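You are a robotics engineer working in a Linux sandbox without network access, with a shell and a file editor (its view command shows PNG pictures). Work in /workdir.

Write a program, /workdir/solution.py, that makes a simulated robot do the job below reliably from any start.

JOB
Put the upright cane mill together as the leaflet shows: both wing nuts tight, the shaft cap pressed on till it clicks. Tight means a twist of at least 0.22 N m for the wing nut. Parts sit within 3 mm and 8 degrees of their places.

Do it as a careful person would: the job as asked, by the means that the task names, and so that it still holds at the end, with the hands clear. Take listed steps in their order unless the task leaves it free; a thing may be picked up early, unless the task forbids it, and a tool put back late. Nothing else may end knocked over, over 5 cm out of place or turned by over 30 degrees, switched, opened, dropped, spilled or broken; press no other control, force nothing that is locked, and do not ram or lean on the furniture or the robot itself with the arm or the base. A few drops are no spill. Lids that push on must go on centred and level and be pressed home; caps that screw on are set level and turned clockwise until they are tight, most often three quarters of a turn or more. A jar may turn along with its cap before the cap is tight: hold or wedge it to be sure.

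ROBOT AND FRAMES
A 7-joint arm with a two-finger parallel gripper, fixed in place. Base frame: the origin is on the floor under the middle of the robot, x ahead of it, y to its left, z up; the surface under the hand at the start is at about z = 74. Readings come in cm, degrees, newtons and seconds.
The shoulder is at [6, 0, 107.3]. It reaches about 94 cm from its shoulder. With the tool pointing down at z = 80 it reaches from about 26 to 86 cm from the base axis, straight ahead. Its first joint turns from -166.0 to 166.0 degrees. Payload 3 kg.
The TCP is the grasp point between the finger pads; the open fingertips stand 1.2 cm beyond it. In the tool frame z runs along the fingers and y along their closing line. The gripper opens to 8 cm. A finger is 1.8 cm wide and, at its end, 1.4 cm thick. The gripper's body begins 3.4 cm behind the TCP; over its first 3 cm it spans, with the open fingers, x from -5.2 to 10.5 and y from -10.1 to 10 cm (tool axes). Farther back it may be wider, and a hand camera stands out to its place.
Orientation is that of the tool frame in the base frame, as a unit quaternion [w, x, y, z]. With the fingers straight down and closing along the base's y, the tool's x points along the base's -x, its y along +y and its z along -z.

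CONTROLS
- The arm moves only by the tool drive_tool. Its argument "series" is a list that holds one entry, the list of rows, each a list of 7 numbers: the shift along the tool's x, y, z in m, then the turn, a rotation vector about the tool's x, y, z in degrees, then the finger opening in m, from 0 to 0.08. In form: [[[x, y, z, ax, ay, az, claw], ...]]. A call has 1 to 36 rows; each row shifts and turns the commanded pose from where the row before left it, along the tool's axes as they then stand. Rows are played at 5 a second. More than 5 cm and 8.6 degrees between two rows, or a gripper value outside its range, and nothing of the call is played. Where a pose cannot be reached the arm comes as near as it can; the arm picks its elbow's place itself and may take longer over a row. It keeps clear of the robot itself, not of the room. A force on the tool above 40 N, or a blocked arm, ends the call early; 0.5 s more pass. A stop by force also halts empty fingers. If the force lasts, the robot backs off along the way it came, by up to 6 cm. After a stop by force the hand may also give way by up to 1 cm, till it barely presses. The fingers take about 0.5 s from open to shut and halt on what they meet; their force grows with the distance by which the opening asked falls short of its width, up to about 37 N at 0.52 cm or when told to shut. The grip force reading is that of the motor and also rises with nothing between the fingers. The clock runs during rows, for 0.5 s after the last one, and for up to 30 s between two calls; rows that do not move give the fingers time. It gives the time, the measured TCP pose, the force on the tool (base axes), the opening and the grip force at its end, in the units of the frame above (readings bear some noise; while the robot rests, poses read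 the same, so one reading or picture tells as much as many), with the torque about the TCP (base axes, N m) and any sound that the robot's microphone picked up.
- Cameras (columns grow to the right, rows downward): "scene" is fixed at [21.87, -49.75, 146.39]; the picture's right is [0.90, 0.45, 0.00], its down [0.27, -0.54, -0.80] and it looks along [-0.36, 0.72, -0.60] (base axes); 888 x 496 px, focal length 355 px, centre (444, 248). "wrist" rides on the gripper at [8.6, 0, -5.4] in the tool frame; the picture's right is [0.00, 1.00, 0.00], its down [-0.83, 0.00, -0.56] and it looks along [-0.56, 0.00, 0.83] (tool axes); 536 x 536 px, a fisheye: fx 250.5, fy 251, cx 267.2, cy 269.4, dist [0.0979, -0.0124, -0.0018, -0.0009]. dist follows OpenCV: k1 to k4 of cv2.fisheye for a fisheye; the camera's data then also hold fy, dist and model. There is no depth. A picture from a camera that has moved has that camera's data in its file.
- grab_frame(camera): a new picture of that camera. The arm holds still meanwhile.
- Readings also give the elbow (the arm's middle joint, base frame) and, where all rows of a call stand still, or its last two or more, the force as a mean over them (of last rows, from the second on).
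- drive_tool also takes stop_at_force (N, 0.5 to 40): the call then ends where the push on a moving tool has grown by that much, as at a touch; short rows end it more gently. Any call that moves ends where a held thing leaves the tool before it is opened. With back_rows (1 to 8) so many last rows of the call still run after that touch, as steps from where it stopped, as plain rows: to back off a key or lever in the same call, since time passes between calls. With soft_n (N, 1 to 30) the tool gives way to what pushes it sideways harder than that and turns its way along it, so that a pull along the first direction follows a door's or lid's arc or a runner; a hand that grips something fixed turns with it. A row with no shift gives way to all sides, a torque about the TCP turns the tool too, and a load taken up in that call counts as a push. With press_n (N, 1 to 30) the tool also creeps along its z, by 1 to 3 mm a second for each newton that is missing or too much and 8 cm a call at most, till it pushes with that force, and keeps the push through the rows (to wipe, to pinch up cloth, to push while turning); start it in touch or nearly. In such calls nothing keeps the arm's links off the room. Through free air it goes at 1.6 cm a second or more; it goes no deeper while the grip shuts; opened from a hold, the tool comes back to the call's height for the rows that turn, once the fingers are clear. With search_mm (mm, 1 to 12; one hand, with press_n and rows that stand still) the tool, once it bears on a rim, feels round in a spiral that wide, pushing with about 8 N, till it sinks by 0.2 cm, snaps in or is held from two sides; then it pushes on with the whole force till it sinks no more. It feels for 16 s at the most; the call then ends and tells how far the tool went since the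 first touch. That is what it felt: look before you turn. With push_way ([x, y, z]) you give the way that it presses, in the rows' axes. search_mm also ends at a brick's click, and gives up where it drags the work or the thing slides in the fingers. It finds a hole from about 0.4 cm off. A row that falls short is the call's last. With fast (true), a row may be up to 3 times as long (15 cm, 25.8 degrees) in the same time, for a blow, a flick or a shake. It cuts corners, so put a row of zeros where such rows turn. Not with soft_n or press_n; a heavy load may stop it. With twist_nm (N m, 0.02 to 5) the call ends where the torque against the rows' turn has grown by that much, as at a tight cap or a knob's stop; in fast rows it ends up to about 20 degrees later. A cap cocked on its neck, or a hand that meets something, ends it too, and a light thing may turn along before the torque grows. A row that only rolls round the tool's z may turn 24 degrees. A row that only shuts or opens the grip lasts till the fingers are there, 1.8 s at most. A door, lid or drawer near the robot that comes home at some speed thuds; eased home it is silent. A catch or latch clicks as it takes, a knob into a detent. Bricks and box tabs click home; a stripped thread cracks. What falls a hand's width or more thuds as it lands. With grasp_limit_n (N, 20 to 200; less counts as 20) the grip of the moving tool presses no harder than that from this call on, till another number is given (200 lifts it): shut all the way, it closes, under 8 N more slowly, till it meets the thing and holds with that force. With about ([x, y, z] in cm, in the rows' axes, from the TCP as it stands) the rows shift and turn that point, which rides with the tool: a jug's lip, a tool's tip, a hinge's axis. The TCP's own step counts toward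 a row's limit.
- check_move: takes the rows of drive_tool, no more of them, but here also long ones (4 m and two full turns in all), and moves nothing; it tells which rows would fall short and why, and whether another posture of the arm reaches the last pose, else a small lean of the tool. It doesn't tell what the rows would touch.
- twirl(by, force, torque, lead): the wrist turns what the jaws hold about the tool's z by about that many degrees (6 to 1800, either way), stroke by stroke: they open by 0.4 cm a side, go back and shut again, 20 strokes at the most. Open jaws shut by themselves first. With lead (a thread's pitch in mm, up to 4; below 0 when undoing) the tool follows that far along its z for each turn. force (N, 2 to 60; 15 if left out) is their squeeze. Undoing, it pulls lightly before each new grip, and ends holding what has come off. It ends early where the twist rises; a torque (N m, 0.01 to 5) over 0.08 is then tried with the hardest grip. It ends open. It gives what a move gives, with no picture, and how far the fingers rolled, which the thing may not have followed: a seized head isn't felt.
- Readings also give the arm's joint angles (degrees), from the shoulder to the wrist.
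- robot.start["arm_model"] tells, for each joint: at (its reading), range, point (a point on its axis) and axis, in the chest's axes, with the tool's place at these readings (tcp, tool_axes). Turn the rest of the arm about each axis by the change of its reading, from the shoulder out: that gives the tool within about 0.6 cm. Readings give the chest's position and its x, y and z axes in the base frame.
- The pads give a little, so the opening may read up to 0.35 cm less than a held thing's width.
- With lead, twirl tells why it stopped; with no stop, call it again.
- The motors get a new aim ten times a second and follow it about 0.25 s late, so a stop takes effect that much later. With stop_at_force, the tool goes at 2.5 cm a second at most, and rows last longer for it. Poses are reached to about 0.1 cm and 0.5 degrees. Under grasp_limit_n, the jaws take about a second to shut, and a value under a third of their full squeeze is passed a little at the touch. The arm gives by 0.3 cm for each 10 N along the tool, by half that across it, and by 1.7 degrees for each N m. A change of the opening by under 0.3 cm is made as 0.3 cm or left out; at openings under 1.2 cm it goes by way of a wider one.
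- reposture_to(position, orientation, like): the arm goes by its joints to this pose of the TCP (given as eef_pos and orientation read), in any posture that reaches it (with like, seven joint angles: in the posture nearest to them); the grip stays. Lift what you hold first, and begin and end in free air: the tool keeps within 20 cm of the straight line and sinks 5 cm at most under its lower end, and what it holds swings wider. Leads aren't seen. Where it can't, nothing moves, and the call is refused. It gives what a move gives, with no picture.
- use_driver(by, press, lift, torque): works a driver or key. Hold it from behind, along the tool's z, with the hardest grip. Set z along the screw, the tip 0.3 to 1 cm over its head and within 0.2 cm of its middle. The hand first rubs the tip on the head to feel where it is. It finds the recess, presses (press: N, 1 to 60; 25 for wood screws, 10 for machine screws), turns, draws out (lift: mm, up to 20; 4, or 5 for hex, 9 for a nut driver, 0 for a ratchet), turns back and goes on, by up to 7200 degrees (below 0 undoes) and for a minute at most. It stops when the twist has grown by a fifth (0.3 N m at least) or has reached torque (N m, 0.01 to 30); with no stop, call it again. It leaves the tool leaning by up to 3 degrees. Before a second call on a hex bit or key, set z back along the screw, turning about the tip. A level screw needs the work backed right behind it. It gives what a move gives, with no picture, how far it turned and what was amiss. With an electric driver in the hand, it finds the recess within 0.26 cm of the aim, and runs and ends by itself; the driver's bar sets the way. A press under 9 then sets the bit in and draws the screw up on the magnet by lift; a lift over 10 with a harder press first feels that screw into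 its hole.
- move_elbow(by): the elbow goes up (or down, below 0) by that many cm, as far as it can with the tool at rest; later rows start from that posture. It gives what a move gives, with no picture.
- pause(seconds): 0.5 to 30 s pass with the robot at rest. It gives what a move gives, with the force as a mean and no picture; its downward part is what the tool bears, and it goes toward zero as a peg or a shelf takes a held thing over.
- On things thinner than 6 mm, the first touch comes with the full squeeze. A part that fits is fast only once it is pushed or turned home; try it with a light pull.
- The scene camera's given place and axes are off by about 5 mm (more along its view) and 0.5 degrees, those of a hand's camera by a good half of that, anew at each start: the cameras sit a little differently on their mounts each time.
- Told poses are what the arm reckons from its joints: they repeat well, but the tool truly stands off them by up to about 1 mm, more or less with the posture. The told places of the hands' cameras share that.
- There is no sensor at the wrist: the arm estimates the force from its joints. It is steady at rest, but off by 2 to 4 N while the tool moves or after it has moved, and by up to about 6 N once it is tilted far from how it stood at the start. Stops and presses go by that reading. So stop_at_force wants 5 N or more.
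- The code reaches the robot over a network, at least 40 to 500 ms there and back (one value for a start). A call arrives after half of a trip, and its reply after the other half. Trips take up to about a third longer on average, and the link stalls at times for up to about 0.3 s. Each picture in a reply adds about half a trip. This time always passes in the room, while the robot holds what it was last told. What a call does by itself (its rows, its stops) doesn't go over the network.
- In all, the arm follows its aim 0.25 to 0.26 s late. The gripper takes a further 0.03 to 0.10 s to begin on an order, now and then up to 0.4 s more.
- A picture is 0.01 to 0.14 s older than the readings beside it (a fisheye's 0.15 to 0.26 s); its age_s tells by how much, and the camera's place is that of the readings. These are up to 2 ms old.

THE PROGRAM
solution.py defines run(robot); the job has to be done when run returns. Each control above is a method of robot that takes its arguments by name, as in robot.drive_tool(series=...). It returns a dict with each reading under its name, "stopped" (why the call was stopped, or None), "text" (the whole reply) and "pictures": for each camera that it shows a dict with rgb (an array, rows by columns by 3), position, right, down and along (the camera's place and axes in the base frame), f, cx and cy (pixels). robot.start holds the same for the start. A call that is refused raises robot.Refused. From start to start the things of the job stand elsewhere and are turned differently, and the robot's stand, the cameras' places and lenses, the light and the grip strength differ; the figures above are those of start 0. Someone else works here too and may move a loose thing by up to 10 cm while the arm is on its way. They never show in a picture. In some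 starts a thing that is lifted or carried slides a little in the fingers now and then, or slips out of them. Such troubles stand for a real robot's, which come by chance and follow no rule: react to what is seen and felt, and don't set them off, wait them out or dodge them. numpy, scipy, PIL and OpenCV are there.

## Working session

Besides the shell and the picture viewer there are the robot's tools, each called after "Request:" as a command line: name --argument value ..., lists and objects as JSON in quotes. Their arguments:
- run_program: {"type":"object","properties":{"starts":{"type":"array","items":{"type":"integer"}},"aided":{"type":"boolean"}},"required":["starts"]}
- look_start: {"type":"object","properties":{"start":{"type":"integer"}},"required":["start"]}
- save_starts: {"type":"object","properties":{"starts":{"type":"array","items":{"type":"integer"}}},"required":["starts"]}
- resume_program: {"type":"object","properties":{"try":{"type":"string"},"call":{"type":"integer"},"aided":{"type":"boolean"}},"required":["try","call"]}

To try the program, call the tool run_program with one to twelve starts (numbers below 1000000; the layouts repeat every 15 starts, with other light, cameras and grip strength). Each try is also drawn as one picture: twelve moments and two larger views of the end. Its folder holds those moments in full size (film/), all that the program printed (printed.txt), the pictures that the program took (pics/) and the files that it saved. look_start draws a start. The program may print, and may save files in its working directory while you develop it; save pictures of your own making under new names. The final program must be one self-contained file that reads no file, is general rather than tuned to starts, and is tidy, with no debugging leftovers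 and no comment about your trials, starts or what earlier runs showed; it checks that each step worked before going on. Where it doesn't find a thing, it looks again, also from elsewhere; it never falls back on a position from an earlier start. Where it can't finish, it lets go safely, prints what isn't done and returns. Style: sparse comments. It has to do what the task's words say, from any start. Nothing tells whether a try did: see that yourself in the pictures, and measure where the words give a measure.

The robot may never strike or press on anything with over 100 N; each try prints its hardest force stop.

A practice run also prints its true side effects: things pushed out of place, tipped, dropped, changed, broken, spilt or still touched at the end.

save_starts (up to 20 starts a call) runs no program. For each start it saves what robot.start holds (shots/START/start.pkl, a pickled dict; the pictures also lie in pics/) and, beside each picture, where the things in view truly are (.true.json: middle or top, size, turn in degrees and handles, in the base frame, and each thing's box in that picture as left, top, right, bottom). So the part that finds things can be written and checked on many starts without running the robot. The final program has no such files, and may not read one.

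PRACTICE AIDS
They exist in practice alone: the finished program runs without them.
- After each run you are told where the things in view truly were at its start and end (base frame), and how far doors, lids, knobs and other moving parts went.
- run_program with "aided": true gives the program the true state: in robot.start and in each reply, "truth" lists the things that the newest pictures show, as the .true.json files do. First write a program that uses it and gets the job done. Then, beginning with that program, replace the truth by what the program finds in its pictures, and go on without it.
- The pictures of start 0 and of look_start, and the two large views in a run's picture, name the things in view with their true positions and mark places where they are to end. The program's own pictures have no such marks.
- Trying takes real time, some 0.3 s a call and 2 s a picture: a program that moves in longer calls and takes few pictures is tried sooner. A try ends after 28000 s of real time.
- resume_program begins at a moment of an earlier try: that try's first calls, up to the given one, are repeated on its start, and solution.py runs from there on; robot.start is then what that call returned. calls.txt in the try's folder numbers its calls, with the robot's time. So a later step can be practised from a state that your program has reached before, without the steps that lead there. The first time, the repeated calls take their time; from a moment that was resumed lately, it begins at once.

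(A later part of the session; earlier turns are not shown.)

```bash
cd /workdir && cat src/f_plan.py src/g_grasps.py src/h_world.py
```

```text
# ---------------------------------------------------------------- planning

LINK_RADIUS = 8.0


class Solids:
    """Distances from many points to several convex bodies at once."""

    def __init__(self, shape):
        self.planes = np.vstack([np.c_[s.normals, s.offsets] for s in shape.solids]).astype(np.float32)
        self.ends = np.cumsum([0] + [len(s.offsets) for s in shape.solids])
        self.corners = np.vstack([s.corners for s in shape.solids])

    def distance(self, points):
        if not len(points):
            return np.inf
        d = self.planes[:, :3] @ points.T.astype(np.float32) + self.planes[:, 3:]
        return float(min(d[a:b].max(0).min() for a, b in zip(self.ends, self.ends[1:])))


HAND_SOLIDS, FINGER_SOLIDS = Solids(HAND), Solids(FINGER)


class Obstacles:
    def __init__(self, things, table):
        self.table = table
        self.points = np.vstack([np.zeros((0, 3))] + [apply(T, shape.points) for shape, T in things])

    def near(self, T, radius=38.0):
        out = Obstacles([], self.table)
        out.points = self.points[np.linalg.norm(self.points[:, :2] - T[:2, 3], axis=1) < radius]
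        return out

    def room(self, tool, opening):
        """Clearances of the hand's body and of the fingers; the fingertips may come near the table."""
        local = apply(inv(tool), self.points)
        local = local[(np.abs(local - [2.5, 0, -12]) < [12, 15, 18]).all(1)]
        body = min(HAND_SOLIDS.distance(local), apply(tool, HAND_SOLIDS.corners)[:, 2].min() - self.table)
        local[:, 1] = np.abs(local[:, 1]) - opening / 2
        fingers = FINGER_SOLIDS.distance(local[(np.abs(local - [0, 1, -1]) < [4, 5, 6]).all(1)])
        tips = min(apply(T, FINGER_SOLIDS.corners)[:, 2].min() for T in finger_poses(tool, opening)) - self.table
        return body, fingers if tips > 0.25 else min(fingers, 3 * tips - 0.1)

    def room_for_links(self, centres):
        room = centres[:, 2].min() - self.table
        if len(self.points):
            room = min(room, np.linalg.norm(self.points[::3, None] - centres, axis=2).min())
        return room - LINK_RADIUS

    def gap_to(self, shape, T):
        local = apply(inv(T), self.points)
        local = local[((local > shape.points.min(0) - 3) & (local < shape.points.max(0) + 3)).all(1)]
        return shape.distance(local).min() if len(local) else 3.0

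    def room_for_part(self, shape, T):
        return min(self.gap_to(shape, T), apply(T, shape.points)[:, 2].min() - self.table)


def tightness(body, fingers):
    if body < 0.25 or fingers < 0.08:
        return np.inf
    return 3 * max(0.0, 1 - body / 1.5) ** 2 + 1.5 * max(0.0, 1 - fingers / 0.6) ** 2


class Stances:
    """Rates tool poses that are come at from straight above; equal poses are rated once."""

    def __init__(self, kin, obstacles, poses, openings, spare=0.0):
        self.kin, self.obstacles, self.spare = kin, obstacles, spare
        keys = np.c_[np.round(np.reshape(poses, (len(poses), -1)), 2) + 0.0, openings]
        _, first, self.index = np.unique(keys, axis=0, return_index=True, return_inverse=True)
        self.poses, self.openings = np.array(poses)[first], np.array(openings)[first]
        self.angles, self.bounds = kin.solve(self.poses)
        self.rated = np.zeros(len(first), bool)

    @property
    def costs(self):
        """Exact for the rated poses, at most that for the others."""
        return self.bounds[self.index]

    def joints(self, i):
        return self.angles[self.index[i]]

    def rate(self, i):
        """Tells whether there was anything new to work out."""
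        k = self.index[i]
        if self.rated[k]:
            return False
        self.rated[k] = True
        near = self.obstacles.near(self.poses[k])
        room = np.array([near.room_for_links(self.kin.links(self.angles[k])), np.inf])
        for height in (0, 1.5, 3, 5, 8, 12, 17):
            if np.isfinite(tightness(*room)):
                room = np.minimum(room, np.subtract(near.room(raised(self.poses[k], height), self.openings[k]), self.spare))
        self.bounds[k] += tightness(*room)
        return True


def cheapest(costs, *legs):
    """The index of the cheapest choice and its cost; a leg is (stances, the stance of each choice)."""
    while True:
        total = costs + sum(stances.costs[which] for stances, which in legs)
        i = int(np.argmin(total))
        if not np.isfinite(total[i]) or not any(stances.rate(which[i]) for stances, which in legs):
            return i, total[i]


def ladder(kin, T, joints, top):
    """Poses and joints straight up from T, drawn in toward the shoulder where the reach runs out."""
    inward = unit((kin.shoulder - T[:3, 3]) * [1, 1, 0])
    rises, pulls = np.arange(3.0, max(top - T[2, 3], 4), 3.0), (0, 0.7, 1.5, 3, 5, 8, 12)
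    poses = [shift(UP * rise + inward * pull) @ T for rise in rises for pull in pulls]
    angles, strain = kin.inverse(poses, joints)
    rungs, least = [(T, joints)], 0
    for k in range(len(rises)):
        fine = [i for i in range(least, len(pulls)) if np.isfinite(strain[k * len(pulls) + i])]
        if not fine:
            break
        least = fine[0]
        rungs.append((poses[k * len(pulls) + least], angles[k * len(pulls) + least]))
    return rungs


def route(kin, obstacles, start, goal, opening, load=None, margin=2.5):
    """Tool poses that lead up, across and down again; start and goal are (pose, joints)."""
    up, down = (ladder(kin, *end, obstacles.table + 56) for end in (start, goal))
    best = (-np.inf, None)
    for height in np.arange(max(start[0][2, 3], goal[0][2, 3]), obstacles.table + 58, 3.0):
        a, b = ([rung for rung in rungs if rung[0][2, 3] < height + 1.5] for rungs in (up, down))
        count = int(max(gap(a[-1][0], b[-1][0]) / 2.5, np.abs(a[-1][1] - b[-1][1]).max() / 6)) + 2
        joints = np.linspace(a[-1][1], b[-1][1], count)
        across = kin.forward(joints)[0]
        room = np.inf
        for T, q in zip(across, joints):
            near = obstacles.near(T)
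            room = min(room, *near.room(T, opening), near.room_for_links(kin.links(q)) + 1.5)
            if load:
                room = min(room, near.room_for_part(load[0], T @ load[1]))
            if room <= best[0]:
                break
        if room > best[0]:
            best = (room, [rung[0] for rung in a] + list(across[1:-1]) + [rung[0] for rung in b[::-1]])
        if room >= margin:
            break
    if best[0] < 0.5:
        raise Trouble('no free way for the hand')
    return best[1]


# ---------------------------------------------------------------- ways to hold the parts

Grasp = collections.namedtuple('Grasp', 'tool width opening cost slack', defaults=[0.35])
PAD = 0.91
RELEASE = 0.7
PITCHES = (0, 10, 20, 30, 40, -10, -20, -30, -40)


def hold(at, pitch=0.0, turn=0.0):
    """A tool pose in a part's frame with the pads' middle at that point; a pitch over 0 lowers the camera's side."""
    return shift(at) @ rz(turn) @ ry(-pitch) @ TOOL_DOWN @ shift(0, 0, -0.3)


def pad_drop(pitch):
    return PAD * (abs(np.cos(np.radians(pitch))) + abs(np.sin(np.radians(pitch))))


def pitch_cost(pitch):
    return abs(pitch) / 25


def grasps_above(floor, width, turns, pitches=PITCHES, at=(0, 0), play=1.2, cost=0.0):
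    """Grasps whose pads stay above the height floor."""
    return [Grasp(hold([*at, floor + pad_drop(pitch)], pitch, turn), width, min(8.0, width + play), cost + pitch_cost(pitch))
            for pitch in pitches for turn in turns]


ROUND, FLATS = np.arange(0, 360, 15), np.arange(30, 360, 60)


def wing_grasps(T):
    """Grasps across the wing tips of a nut that lies on them; the pads reach down to the table."""
    grasps, tip = [], apply(T, [0, 0, 1.78])
    floor = apply(T, SHAPES['nut'].points)[:, 2].min()
    for pitch, turn in ((-38, 0), (-45, 0), (-31, 0), (30, 180), (0, 0), (0, 180), (-20, 0), (20, 180), (20, 0), (-20, 180)):
        tool = hold([0, 0, 0], pitch, heading(T[:3, 2]) + turn)
        corner = apply(tool, [0.92 * np.sign(pitch), 0, 1.22])
        tool = shift([*tip[:2], floor + 0.12] - corner) @ tool
        grasps.append(Grasp(inv(T) @ tool, 4.3, 5.6, 0.3 * (pitch != -38)))
    return grasps


def lying_grasps(thing):
    """Grasps across the drum or the shaft of a roller that does not stand."""
    turn = heading(thing.pose[2, :3]) + 180
    places = [(z, 4.86, opening, range(54, 127, 6), abs(z - 5.6) / 3 + (7.5 - opening) / 2)
              for z in (5.0, 5.8, 6.6) for opening in (7.5, 6.0)]
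    if thing.kind == 'short':
        places.append((9.3, 1.67, 3.4, range(30, 61, 6), 0.3))
    return [Grasp(hold([0, 0, z], side * pitch, turn + 90 * (1 - side)), width, opening, cost + pitch / 100)
            for z, width, opening, pitches, cost in places for pitch in pitches for side in (1, -1)]


def pinches(thing):
    """Rough grasps from all sides, good enough to move a small thing on the table."""
    points, grasps = apply(thing.pose, thing.shape.points), []
    for turn in ROUND:
        along, across, _ = apply(rz(-turn), points - thing.core).T
        across = across[np.abs(along) < PAD]
        middle = thing.core + toward(turn + 90) * (across.max() + across.min()) / 2
        for pitch in (0, 15, 30, -15, -30, -45):
            tool = hold([*middle[:2], points[:, 2].min() + 0.15 + pad_drop(pitch)], pitch, turn)
            width = np.ptp(across)
            grasps.append(Grasp(inv(thing.pose) @ tool, width, width + 1.0, 0.5 + pitch_cost(pitch) / 2 + width / 5, width - 0.8))
    return grasps


def presses(thing):
    """Poses in which the shut fingertips rest on top of a thing."""
    points = apply(thing.pose, thing.shape.points)
    top = points[points[:, 2] > points[:, 2].max() - 0.15].mean(0)
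    if thing.kind == 'plate':
        top += 2.55 * thing.pose[:3, 0]
    grasps = []
    for turn, pitch, aside in itertools.product(ROUND, (0, 15, -15, 30, -30), (0, 0.4, -0.4)):
        tool = hold([0, 0, 0], pitch, turn)
        edge = apply(tool, [0.92 * np.sign(pitch) if pitch else aside, 0, 1.22])
        if not (pitch and aside):
            grasps.append(Grasp(inv(thing.pose) @ shift(top - edge) @ tool, 0.0, 0.0, 0.5 * abs(aside) + 2 * pitch_cost(pitch)))
    return grasps


def grasps_for(thing):
    kind = thing.kind
    if kind == 'bush':
        return grasps_above(1.55, 2.96, ROUND)
    if kind == 'gear':
        return grasps_above(1.35, 2.6, np.arange(0, 360, 30))
    if kind == 'cap':
        return grasps_above(0.35, 2.25, ROUND)
    if kind == 'plate':
        return [grasp for x in (0, 1, 2, 3.2, -1, -2, -3.2)
                for grasp in grasps_above(0.15, 4.64, (0, 180), at=(x, 0), cost=abs(x) / 2)]
    if kind == 'crank':
        return grasps_above(2.0, 1.75, (0, 180), at=(6.5, 0), play=2.0)
    if kind == 'nut':
        return wing_grasps(thing.pose) if tilt_of(thing.pose) > 45 else grasps_above(0.9, 4.3, (90, 270))
    if tilt_of(thing.pose) > 40:
        return lying_grasps(thing)
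    return grasps_above(8.75, 1.55, FLATS, play=2.0) if kind == 'short' else grasps_above(12.85, 1.1, FLATS, play=2.4)


# ---------------------------------------------------------------- the work place

Seat = collections.namedtuple('Seat', 'kind x z turns entry base')
Move = collections.namedtuple('Move', 'grasp goal goals from_joints to_joints cost')
SIDES, MESH = (-PITCH, PITCH), 60 / TEETH
STEPS = [[Seat('bush', x, 4.2, ROUND, 1.4, 'frame') for x in (0, *SIDES)],
         [Seat('long', 0, 4.4, range(0, 360, 60), 2.0, 'bush')],
         [Seat('short', x, 4.4, np.arange(MESH, 360, 60), 5.9, 'bush') for x in SIDES],
         [Seat('gear', 0, 12.4, (0, 180), 9.4, 'long')],
         [Seat('gear', x, 12.4, (MESH + 60, MESH + 240), 5.3, 'short') for x in SIDES],
         [Seat('plate', 0, POST_Z, (0, 180), 6.9, 'frame')],
         [Seat('bush', x, POST_Z, ROUND, 2.8 if x else 6.9, 'plate') for x in (0, *SIDES)],
         [Seat('nut', x, 16.95, ROUND, 0.95, 'frame') for x in (POST_X, -POST_X)],
         [Seat('crank', 0, 17.0, (0,), 4.7, 'long')],
         [Seat('cap', 0, 20.45, ROUND, 1.2, 'long')]]
SEATS = [seat for step in STEPS for seat in step]
GROUPS = [['leaflet'], ['rack'], ['crank'], ['plate'], ['gear'] * 3, ['bush'] * 6, ['cap'], ['long', 'short', 'short'], ['nut'] * 2]
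FIXTURES = ('frame', 'leaflet', 'rack')


@functools.lru_cache(None)
def padded(kind):
    """A standing roller topples at a touch, so the hand keeps clear of a stouter shape."""
    shape = Shape(grain=0.5)
    for solid in SHAPES[kind].solids:
        shape.body(solid.corners + 0.4 * unit(solid.corners * [1, 1, 0]))
    return shape


def tipped(thing, tilt):
    """The thing turned the shortest way to that tilt, on the floor z = 0 with its core over the origin."""
    axis = np.cross(UP, thing.pose[:3, 2])
    T = spin(unit(axis if np.linalg.norm(axis) > 1e-3 else thing.pose[:3, 0]) * (tilt - tilt_of(thing.pose))) @ thing.pose
    T = shift(-apply(T, LOOKS[thing.kind].core)) @ T
    return raised(T, -apply(T, Solids(thing.shape).corners)[:, 2].min())


class World:
    """The things on the table and the plans to move them. A goal is a pair of a pose and its cost."""

    def __init__(self, kin):
        self.kin, self.things = kin, []
        self.cells = self.on_table = None

    @property
    def frame(self):
        return self.things[0].pose

    def loose(self, kind=None):
        return [thing for thing in self.things if not thing.seated and thing.kind not in FIXTURES and kind in (None, thing.kind)]

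    def shapes(self, *without):
        return [(thing.shape, thing.pose) for thing in self.things if thing not in without]

    def around(self, point, *without, radius=22.0):
        return [thing for thing in self.things if thing not in without
                and thing.shape.distance(apply(inv(thing.pose), point)) < radius]

    def blockers(self, point, *without):
        return [(thing.shape, thing.pose) for thing in self.around(point, *without, radius=14.0)]

    def obstacles(self, *without):
        return Obstacles([(padded(thing.kind) if thing.kind in ROLLERS and not thing.seated and tilt_of(thing.pose) < 30
                           else thing.shape, thing.pose) for thing in self.things if thing not in without], TABLE)

    def seated_in(self, seat):
        place = self.frame @ shift(seat.x, 0, seat.z)
        return next((thing for thing in self.things if thing.seated and thing.kind == seat.kind and gap(thing.pose, place) < 1.5), None)

    def seat_goals(self, seat, turns=None):
        return [(self.frame @ shift(seat.x, 0, seat.z) @ rz(turn), 0.0) for turn in (seat.turns if turns is None else turns)]

    def spare_spots(self, thing, count):
        """Roomy places on the table and their costs."""
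        taken = np.vstack([apply(T, shape.points) for shape, T in self.shapes(thing)])
        inner = ndimage.distance_transform_edt(np.pad(self.on_table, 1))[1:-1, 1:-1] * CELL > 8
        spots = self.cells[::5, ::5][inner[::5, ::5]]
        reach = np.linalg.norm((spots - self.kin.shoulder)[:, :2], axis=1)
        room = cKDTree(taken[:, :2]).query(spots[:, :2])[0]
        costs = np.maximum(0, 13 - room) / 4 + np.maximum(0, np.abs(reach - 58) - 8) / 8 + np.linalg.norm(spots - thing.core, axis=1) / 60
        costs[room < min(np.linalg.norm(thing.shape.points - LOOKS[thing.kind].core, axis=1).max(), 4) + 2.5] = np.inf
        found = []
        while len(found) < count and np.isfinite(costs.min()):
            found.append((spots[costs.argmin()], costs.min()))
            costs[np.linalg.norm(spots - found[-1][0], axis=1) < 8] = np.inf
        return found

    def spare_places(self, thing, tilt, count):
        """Pairs of a pose on the table for tipped(thing, tilt) and its cost."""
        obstacles, rest = self.obstacles(thing), tipped(thing, tilt)
        places = [(shift(spot) @ rz(turn), cost) for spot, cost in self.spare_spots(thing, count) for turn in range(0, 360, 30)]
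        return [(T, cost) for T, cost in places if obstacles.near(T).gap_to(thing.shape, T @ rest) > 1.5]

    def later(self, seat):
        """The work place as it will be when the turn of a seat has come."""
        world = copy.copy(self)
        world.things = list(self.things)
        for other in SEATS[:SEATS.index(seat)]:
            if not self.seated_in(other):
                ghost = Thing(other.kind, self.seat_goals(other)[0][0])
                ghost.seated = True
                world.things = [thing for thing in world.things if thing.seated or thing.kind != other.kind or other.kind == seat.kind]
                world.things.append(ghost)
        return world

    def plan(self, thing, goals, grasps=None, without=(), held=False):
        """The cheapest way to take a thing to one of the goals, or None."""
        if not goals:
            return None
        own, usable, costs = Obstacles([(thing.shape, np.eye(4))], -np.inf), [], []
        for grasp in grasps_for(thing) if grasps is None else grasps:
            if held or (thing.pose @ grasp.tool)[2, 2] < -0.5 and (goals[0][0] @ grasp.tool)[2, 2] < 0:
                room = min(own.room(shift(T[2, :3] * height) @ grasp.tool, 8)[0]
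                           for T in (thing.pose, goals[0][0]) for height in (0, 3, 6))
                if held or np.isfinite(tightness(room + 0.5, np.inf)):
                    usable.append(grasp)
                    costs.append(0 if held else grasp.cost + tightness(room + 0.5, np.inf))
        if not usable:
            return None
        obstacles = self.obstacles(thing, *without)
        which, where = np.indices((len(usable), len(goals))).reshape(2, -1)
        picks = Stances(self.kin, obstacles, [thing.pose @ grasp.tool for grasp in usable], [grasp.opening for grasp in usable])
        if not held:
            keep = np.isfinite(picks.costs[which])
            which, where = which[keep], where[keep]
            if not keep.any():
                return None
        places = Stances(self.kin, obstacles, [goals[k][0] @ usable[g].tool for g, k in zip(which, where)],
                         [usable[g].width + RELEASE for g in which])
        legs = [(places, np.arange(len(which)))] if held else [(picks, which), (places, np.arange(len(which)))]
        i, cost = cheapest(np.array(costs)[which] + np.array([cost for _, cost in goals])[where], *legs)
        if np.isfinite(cost):
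            return Move(usable[which[i]], goals[where[i]][0], goals, picks.joints(which[i]), places.joints(i), cost)

    def to_seat(self, thing, seat, without=()):
        lying = thing.kind in ROLLERS and tilt_of(thing.pose) > 40
        return self.plan(thing, self.seat_goals(seat, ROUND if lying else None), without=without)

    def onward_cost(self, thing, pose, seat):
        move = self.later(seat).to_seat(Thing(thing.kind, pose), seat, (thing,))
        return move.cost if move else np.inf

    def fetcher(self, thing, seat):
        """A planner that takes a thing to a spare place from where it can go on to its seat."""
        lying = thing.kind in ROLLERS and tilt_of(thing.pose) > 40
        tilt = 90 if lying else LOOKS[thing.kind].tilts[0][0]
        places, known = [], {}
        for T, cost in self.spare_places(thing, tilt, 2):
            key = (T if tilt or thing.kind in ('plate', 'crank') else T[:, 3]).tobytes()
            if key not in known:
                known[key] = self.onward_cost(thing, T @ tipped(thing, tilt), seat)
            if np.isfinite(known[key]):
                places.append((T, cost + known[key]))

        def planner():
            rest = tipped(thing, tilt)
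            return self.plan(thing, [(T @ rest, cost) for T, cost in places],
                             grasps_for(thing) + (pinches(thing) if thing.kind == 'nut' else []))
        return planner

    def dragger(self, thing):
        """A planner that slides a thing over the table to where it has more room."""
        def planner():
            others, goals = self.obstacles(thing).near(thing.pose), []
            taken, points = cKDTree(others.points[:, :2]), apply(thing.pose, thing.shape.points)
            edge = ndimage.distance_transform_edt(np.pad(self.on_table, 1))[1:-1, 1:-1] * CELL
            inner, tight = cKDTree(self.cells[edge > 3.5][:, :2]), min(others.gap_to(thing.shape, thing.pose), 0.3)
            for way in ring(1, 16):
                for length in range(1, 11):
                    T, core = shift(way * length) @ thing.pose, thing.core + way * length
                    if others.gap_to(thing.shape, T) < tight - 0.05 or inner.query(core[:2])[0] > CELL:
                        break
                    middle = points[np.linalg.norm(points - thing.core, axis=1) < 3.5] + way * length
                    room, reach = taken.query(middle[:, :2])[0].min(), np.linalg.norm((core - self.kin.shoulder)[:2])
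                    goals.append((T, max(0, 6 - room) + length / 6 + max(0, reach - 75) / 3))
            return self.plan(thing, sorted(goals, key=lambda goal: goal[1])[:8], presses(thing))
        return planner
```

```bash
cd /workdir && cat src/j_look.py; cat t_dev.py mk.sh build.sh both.sh
```

```text
# ---------------------------------------------------------------- looking round

def green_bearing(view, shoulder):
    """The bearing of the dark green parts as seen from the shoulder, or None."""
    red, green, blue = cv2.GaussianBlur(view.rgb, (0, 0), 1).transpose(2, 0, 1) + 4.0
    mask = ndimage.binary_opening((green > 1.4 * red) & (green > 1.12 * blue) & (green < 130), iterations=2)
    points = view.on_level(np.argwhere(mask)[:, ::-1], TABLE + 3) - shoulder
    points = points[np.hypot(points[:, 0], points[:, 1]) < 85]
    return heading(np.median(points, 0)) if len(points) > 300 else None


class Surveyor:
    """Moves the hand through free air and keeps the picture of the work place up to date."""

    def __init__(self, robot, arm):
        self.robot, self.arm, self.kin = robot, arm, arm.kin
        self.world = World(self.kin)
        self.held = self.grip = self.bearing = self.tone = None

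    def travel(self, T, joints=None, claw=None):
        arm = self.arm
        joints = (self.kin.solve(T[None]) if joints is None else self.kin.inverse([T], joints))[0][0]
        load = self.held and (self.held.shape, self.grip)
        path = route(self.kin, self.world.obstacles(self.held), (arm.tool, arm.joints), (T, joints),
                     max(arm.opening, claw or 0), load)
        if not arm.follow(path, claw=claw):
            raise Trouble(f'stopped on the way: {arm.stopped}')
        self.note(f'    travel {arm.joints.round()} for {joints.round()} off {gap(arm.tool, T):.2f} {np.linalg.norm(rotvec(inv(T) @ arm.tool)):.1f} {(arm.stopped or "")[:50]}')
        if gap(arm.tool, T) > 1.0 or np.linalg.norm(rotvec(inv(T) @ arm.tool)) > 5:
            raise Trouble('the arm fell short of its goal')

    def look_from(self, offset, reach, height=34.0):
        bearing = self.bearing + offset
        self.travel(shift(*self.kin.shoulder[:2], TABLE + height) @ rz(bearing) @ shift(reach, 0, 0) @ TOOL_DOWN, claw=8)
        return self.arm.look()

    def sweep(self):
        stations = [(offset, 68 if offset % 30 == 0 else 50) for offset in range(-45, 46, 15)]
        if wrap(heading(self.arm.tool[:3, 3] - self.kin.shoulder) - self.bearing) > 0:
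            stations.reverse()
        return [self.look_from(*station) for station in stations]

    def find_bearing(self):
        pictures = self.robot.start['pictures']
        for view in (View(pictures['wrist'], self.arm), View(pictures['scene'])):
            found = green_bearing(view, self.kin.shoulder)
            if found is not None:
                return found
        self.bearing = heading(self.arm.tool[:3, 3] - self.kin.shoulder)
        for offset in (0, 50, -50):
            found = green_bearing(self.look_from(offset, 50), self.kin.shoulder)
            if found is not None:
                return found
        raise Trouble('the mill is not in sight')

    def inspect(self, point, count=2, lowest=15):
        """Close pictures of a point from different sides."""
        poses = np.array([shift(*point[:2], TABLE + height) @ rz(yaw) @ shift(-back, 0, 0) @ ry(-pitch) @ TOOL_DOWN
                          for yaw in range(0, 360, 30) for back, pitch in ((0, 0), (7, 0), (13, 15))
                          for height in (max(point[2] - TABLE + 10, lowest), lowest + 6, lowest + 12)])
        stances = Stances(self.kin, self.world.obstacles(), poses, np.full(len(poses), 8.0), spare=2.0)
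        eyes = (poses @ self.arm.mount)[:, :3, 3]
        targets = point + ring(1.0, 6, 0.5)
        hidden = [np.any([shape.hides(apply(inv(T), targets), apply(inv(T), eye)) for shape, T in self.world.shapes()
                          if 0 < shape.distance(apply(inv(T), point[None]))[0] - 0.3 < 20] or [targets[:, 0] > np.inf], 0).mean()
                  for eye in eyes]
        costs, views = np.linalg.norm(eyes - point, axis=1) / 8 + 3 * np.array(hidden), []
        for _ in range(count):
            turning = np.abs(stances.angles[stances.index] - self.arm.joints).max(1) / 150
            i, cost = cheapest(costs + turning, (stances, np.arange(len(poses))))
            if np.isfinite(cost):
                self.travel(poses[i], stances.joints(i), claw=8)
                views.append(self.arm.look())
                costs += 3 * ramp(unit(eyes - point) @ unit(eyes[i] - point), 0.6, 1)
        return views

    def scan(self, views, without=(), around=None, radius=15.0):
        cells, allowed = self.world.cells, self.world.on_table
        if around is not None:
            near = np.linalg.norm((cells - around)[..., :2], axis=-1) < radius
            box = ndimage.find_objects(near.astype(int))[0] if near.any() else np.s_[:, :]
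            cells, allowed = cells[box], (allowed & near)[box]
        scan = Scan(views, self.tone, cells, allowed)
        for thing in self.world.things:
            if thing not in without and (around is None or thing.shape.distance(apply(inv(thing.pose), around)) < radius + 15):
                scan.add(thing.kind, thing.pose)
        return scan

    def take_stock(self):
        world, arm = self.world, self.arm
        self.bearing = self.find_bearing()
        views = self.sweep()
        arm.average_mount()
        self.tone = table_tone(views)
        grid = np.mgrid[18:98:CELL, -75:75:CELL, 0:1].transpose(1, 2, 3, 0)[:, :, 0]
        world.cells = apply(shift(*self.kin.shoulder[:2], TABLE) @ rz(self.bearing), grid)
        world.on_table = np.linalg.norm(grid, axis=-1) < 95
        top = self.scan(views).table_outline()
        world.on_table = Solid(np.vstack([top - 9 * UP, top + 9 * UP])).distance(world.cells) < 0
        world.things = self.scan(views).search(['frame'])
        if not world.things:
            raise Trouble('the frame of the mill is not in sight')
        fitted = [[FRAME, world.frame]]
        calibrate(arm, views, fitted, fingers=False)
        find_pads(arm, views)
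        calibrate(arm, views, fitted, reaches=(4, 3, 2, 1.5, 1.5))
        world.things[0].pose = fitted[0][1]
        scan = self.scan(views)
        for kinds in GROUPS:
            world.things += scan.search(kinds, RACK_Z if kinds == ['crank'] else 0.0)
        self.recalibrate(views)
        inspected = []
        for kinds in sorted(GROUPS, key=lambda kinds: kinds[0] not in ROLLERS):
            self.make_sure(kinds, views, inspected)
        views += self.inspect(apply(world.frame, UP * BOSS_Z), 2)
        self.recalibrate(views)
        for thing in world.loose():
            blockers = world.blockers(thing.core, thing)
            for doubt in (0.2,) if thing.sure or thing.kind not in ROLLERS else (0.8, 0.4):
                refit(thing, best_views(views, thing.core, blockers, 4 if thing.sure else 7), blockers, doubt)

    def recalibrate(self, views):
        things = [thing for thing in self.world.things
                  if thing.kind == 'frame' or thing.kind in ('bush', 'plate', 'short') and thing.sure]
        fitted = [[thing.shape, thing.pose] for thing in things]
        calibrate(self.arm, views, fitted, reaches=(4, 3, 2, 1.5))
        for thing, (_, T) in zip(things, fitted):
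            thing.pose = T

    def make_sure(self, kinds, views, inspected):
        """Looks closer at doubtful finds, and from elsewhere for missing ones."""
        world = self.world
        elsewhere = [world.frame @ [x, y, 1.0, 1] for x, y in ((-6, 9), (6, -9), (6, 9), (-6, -9), (-25, 0), (25, 0))]
        for _ in range(4):
            group = [thing for thing in world.things if thing.kind in kinds and not thing.seated]
            doubts = [thing.core for thing in group if not thing.sure
                      and all(np.linalg.norm(thing.core - point) > 3 for point in inspected)]
            if not doubts and len(group) == len(kinds):
                return
            for point in doubts or [elsewhere.pop(0)[:3] for _ in range(min(2, len(elsewhere)))]:
                views += self.inspect(point, 3 if kinds[0] in ROLLERS else 2)
                inspected.append(point)
            world.things = [thing for thing in world.things if thing not in group]
            world.things += self.scan(views).search(kinds, RACK_Z if kinds == ['crank'] else 0.0)

    def colour_at(self, thing, view):
        """How much of the thing's colour a picture shows in its place, or None if that is hidden."""
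        points = apply(thing.pose, probes(thing.kind)[0])
        seen = view.sees(points, self.world.blockers(thing.core, thing))
        if seen.mean() > 0.3:
            colour = colour_classes(view, self.tone)[LOOKS[thing.kind].colours[0]].astype(np.float32)
            return view.sample(view.project(points[seen]), colour).mean()

    def seems_gone(self, thing, view):
        colour = self.colour_at(thing, view)
        return colour is not None and colour < 0.25 and edge_share(
            thing.shape, thing.pose, [view], self.world.blockers(thing.core, thing)) < 0.25

    def find_again(self, thing, point):
        """Looks for a thing that has been moved or has fallen, first near a point and then all over the table."""
        world = self.world
        self.note(f'looking for the {thing.kind} near {point.round(1)}')
        if thing in world.things:
            world.things.remove(thing)
        point = np.array([*point[:2], TABLE])
        views = self.inspect(point, 3, lowest=26)
        for radius in (16.0, 32.0, 200.0):
            if radius > 100:
                views += self.sweep()
            for _ in range(2):
                found = [other for floor in (0.0, RACK_Z, TRAY_Z)
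                         for other in self.scan(views, around=point, radius=radius).search([thing.kind], floor)
                         if not floor or self.supported(other, floor)]
                best = max(found, key=lambda other: other.score, default=None)
                self.note(f'  {radius} {best and (best.core.round(1), round(tilt_of(best.pose)), round(best.score, 2))}')
                if best is None:
                    break
                thing.pose, thing.score, thing.seated = best.pose, best.score, False
                world.things.append(thing)
                if best.sure or any(np.linalg.norm(view.eye - best.core) < 24 for view in views) and best.score > 1.0:
                    return
                try:
                    views += self.inspect(best.core, 2)
                finally:
                    world.things.remove(thing)
        raise Trouble(f'a {thing.kind} is nowhere in sight')

    def supported(self, thing, floor):
        below = np.array([*thing.core[:2], TABLE + floor - 0.3])
        return any(other.kind == ('rack' if floor == RACK_Z else 'frame') for other in self.world.around(below, radius=0.5))

    def note(self, text):
        pass


# ---- dev harness
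import pickle, time, traceback
np.set_printoptions(precision=2, suppress=True, linewidth=200)
LOG = open('log.txt', 'w')
class DevArm(Arm):
    n = 0; t = 0; calls = 0
    def read(s, reply):
        Arm.read(s, reply); s.t = reply['t']; s.calls += 1
        if 'heard' in s.text or s.stopped and 'changed by as much' not in s.stopped and 'torque grew' not in s.stopped:
            print('%4.0f    ! %s %s' % (s.t, s.stopped or '', [l for l in s.text.split('\n') if 'heard' in l]), s.tool[:3, 3], s.force, s.opening, file=LOG, flush=True)
    def look(s):
        picture = s.robot.grab_frame(camera='wrist')['pictures']['wrist']; s.calls += 1
        s.mounts.append(inv(s.tool) @ camera_pose(picture))
        d = dict(picture); d['grip'] = s.opening; d['mount'] = s.mount; d['told_mount'] = s.told_mount; s.n += 1
        w = s.job.world
        d['things'] = [(t.kind, t.pose, t.score, t.seated) for t in w.things]; d['joints'] = s.joints; d['call'] = s.calls - 1
        d['held'] = s.job.held and (w.things.index(s.job.held), s.job.grip)
        pickle.dump(d, open('v%03d.pkl' % s.n, 'wb'))
        v = View(picture, s, s.opening); v.n = s.n
        return v
def dump(job, name):
    w = job.world
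    pickle.dump(dict(things=[(t.kind, t.pose, t.score, t.seated) for t in w.things], cells=w.cells.astype(np.float32), on_table=w.on_table,
                     mount=job.arm.mount, told_mount=job.arm.told_mount, tone=job.tone, bearing=job.bearing, kin=job.kin.__dict__), open(name + '.pkl', 'wb'))
class DevJob(Job):
    troubles = 0
    def note(s, text):
        s.troubles += text.startswith('TROUBLE')
        print('%4.0f %s' % (s.arm.t, text), file=LOG, flush=True)
    def take_stock(s):
        Job.take_stock(s); dump(s, 'world')
        for t in s.world.things: s.note('%s %s %.0f %.0f %.2f' % (t.kind, t.core, yaw_of(t.pose), tilt_of(t.pose), t.score))
STATE = None
def restore(robot):
    import base64, zlib
    S = pickle.loads(zlib.decompress(base64.b64decode(STATE)))
    arm = DevArm.__new__(DevArm); arm.robot = robot; arm.kin = Kinematics.__new__(Kinematics); arm.kin.__dict__.update(S['kin'])
    arm.read(robot.start); arm.claw = 0 if S['held'] else arm.opening; arm.mounts = []; arm.mount, arm.told_mount = S['mount'], S['told_mount']
    job = arm.job = DevJob(robot, arm); w = job.world; job.tone, job.bearing = S['tone'], S['bearing']
    grid = np.mgrid[18:98:CELL, -75:75:CELL, 0:1].transpose(1, 2, 3, 0)[:, :, 0]
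    w.cells = apply(shift(*arm.kin.shoulder[:2], TABLE) @ rz(job.bearing), grid); w.on_table = S['on_table']
    for k, T, sc, seated in S['things']:
        t = Thing(k, T, sc); t.seated = seated; w.things.append(t)
    if S['last'] is not None: w.things[S['last']].seated = True
    if S['held']: job.held, job.grip, job.width = w.things[S['held'][0]], S['held'][1], arm.opening
    dump(job, 'world')
    return arm, job
def body(job):
    job.assemble()
def run(robot):
    t0 = time.process_time(); end = 'ok'
    if STATE: arm, job = restore(robot)
    else: arm = DevArm(robot, robot.start); job = arm.job = DevJob(robot, arm)
    try:
        if not STATE: job.take_stock()
        body(job)
    except Exception as e:
        end = repr(e); job.note(traceback.format_exc()[-700:])
    print(end, '| seated', sum(t.seated for t in job.world.things), 'troubles', job.troubles, 'pics', arm.n, 'cpu %.0f' % (time.process_time() - t0))
#!/bin/bash
cd /workdir; cat src/[a-y]_*.py > core.py; cat core.py t_dev.py "$@" > solution.py; python3 -c "import ast;ast.parse(open('solution.py').read())"
#!/bin/bash
cd /workdir; cat src/[a-y]_*.py > core.py
if [ -n "$1" ]; then cat core.py $1 > solution.py; else cat core.py src/z_run.py > solution.py; fi
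#!/bin/bash
export OMP_NUM_THREADS=1 OPENBLAS_NUM_THREADS=1
(python3 $1 0 1 2 3 4 5 6 > /tmp/a.txt 2>&1 & python3 $1 7 8 9 10 11 12 13 14 > /tmp/b.txt 2>&1; wait); cat /tmp/a.txt /tmp/b.txt
```

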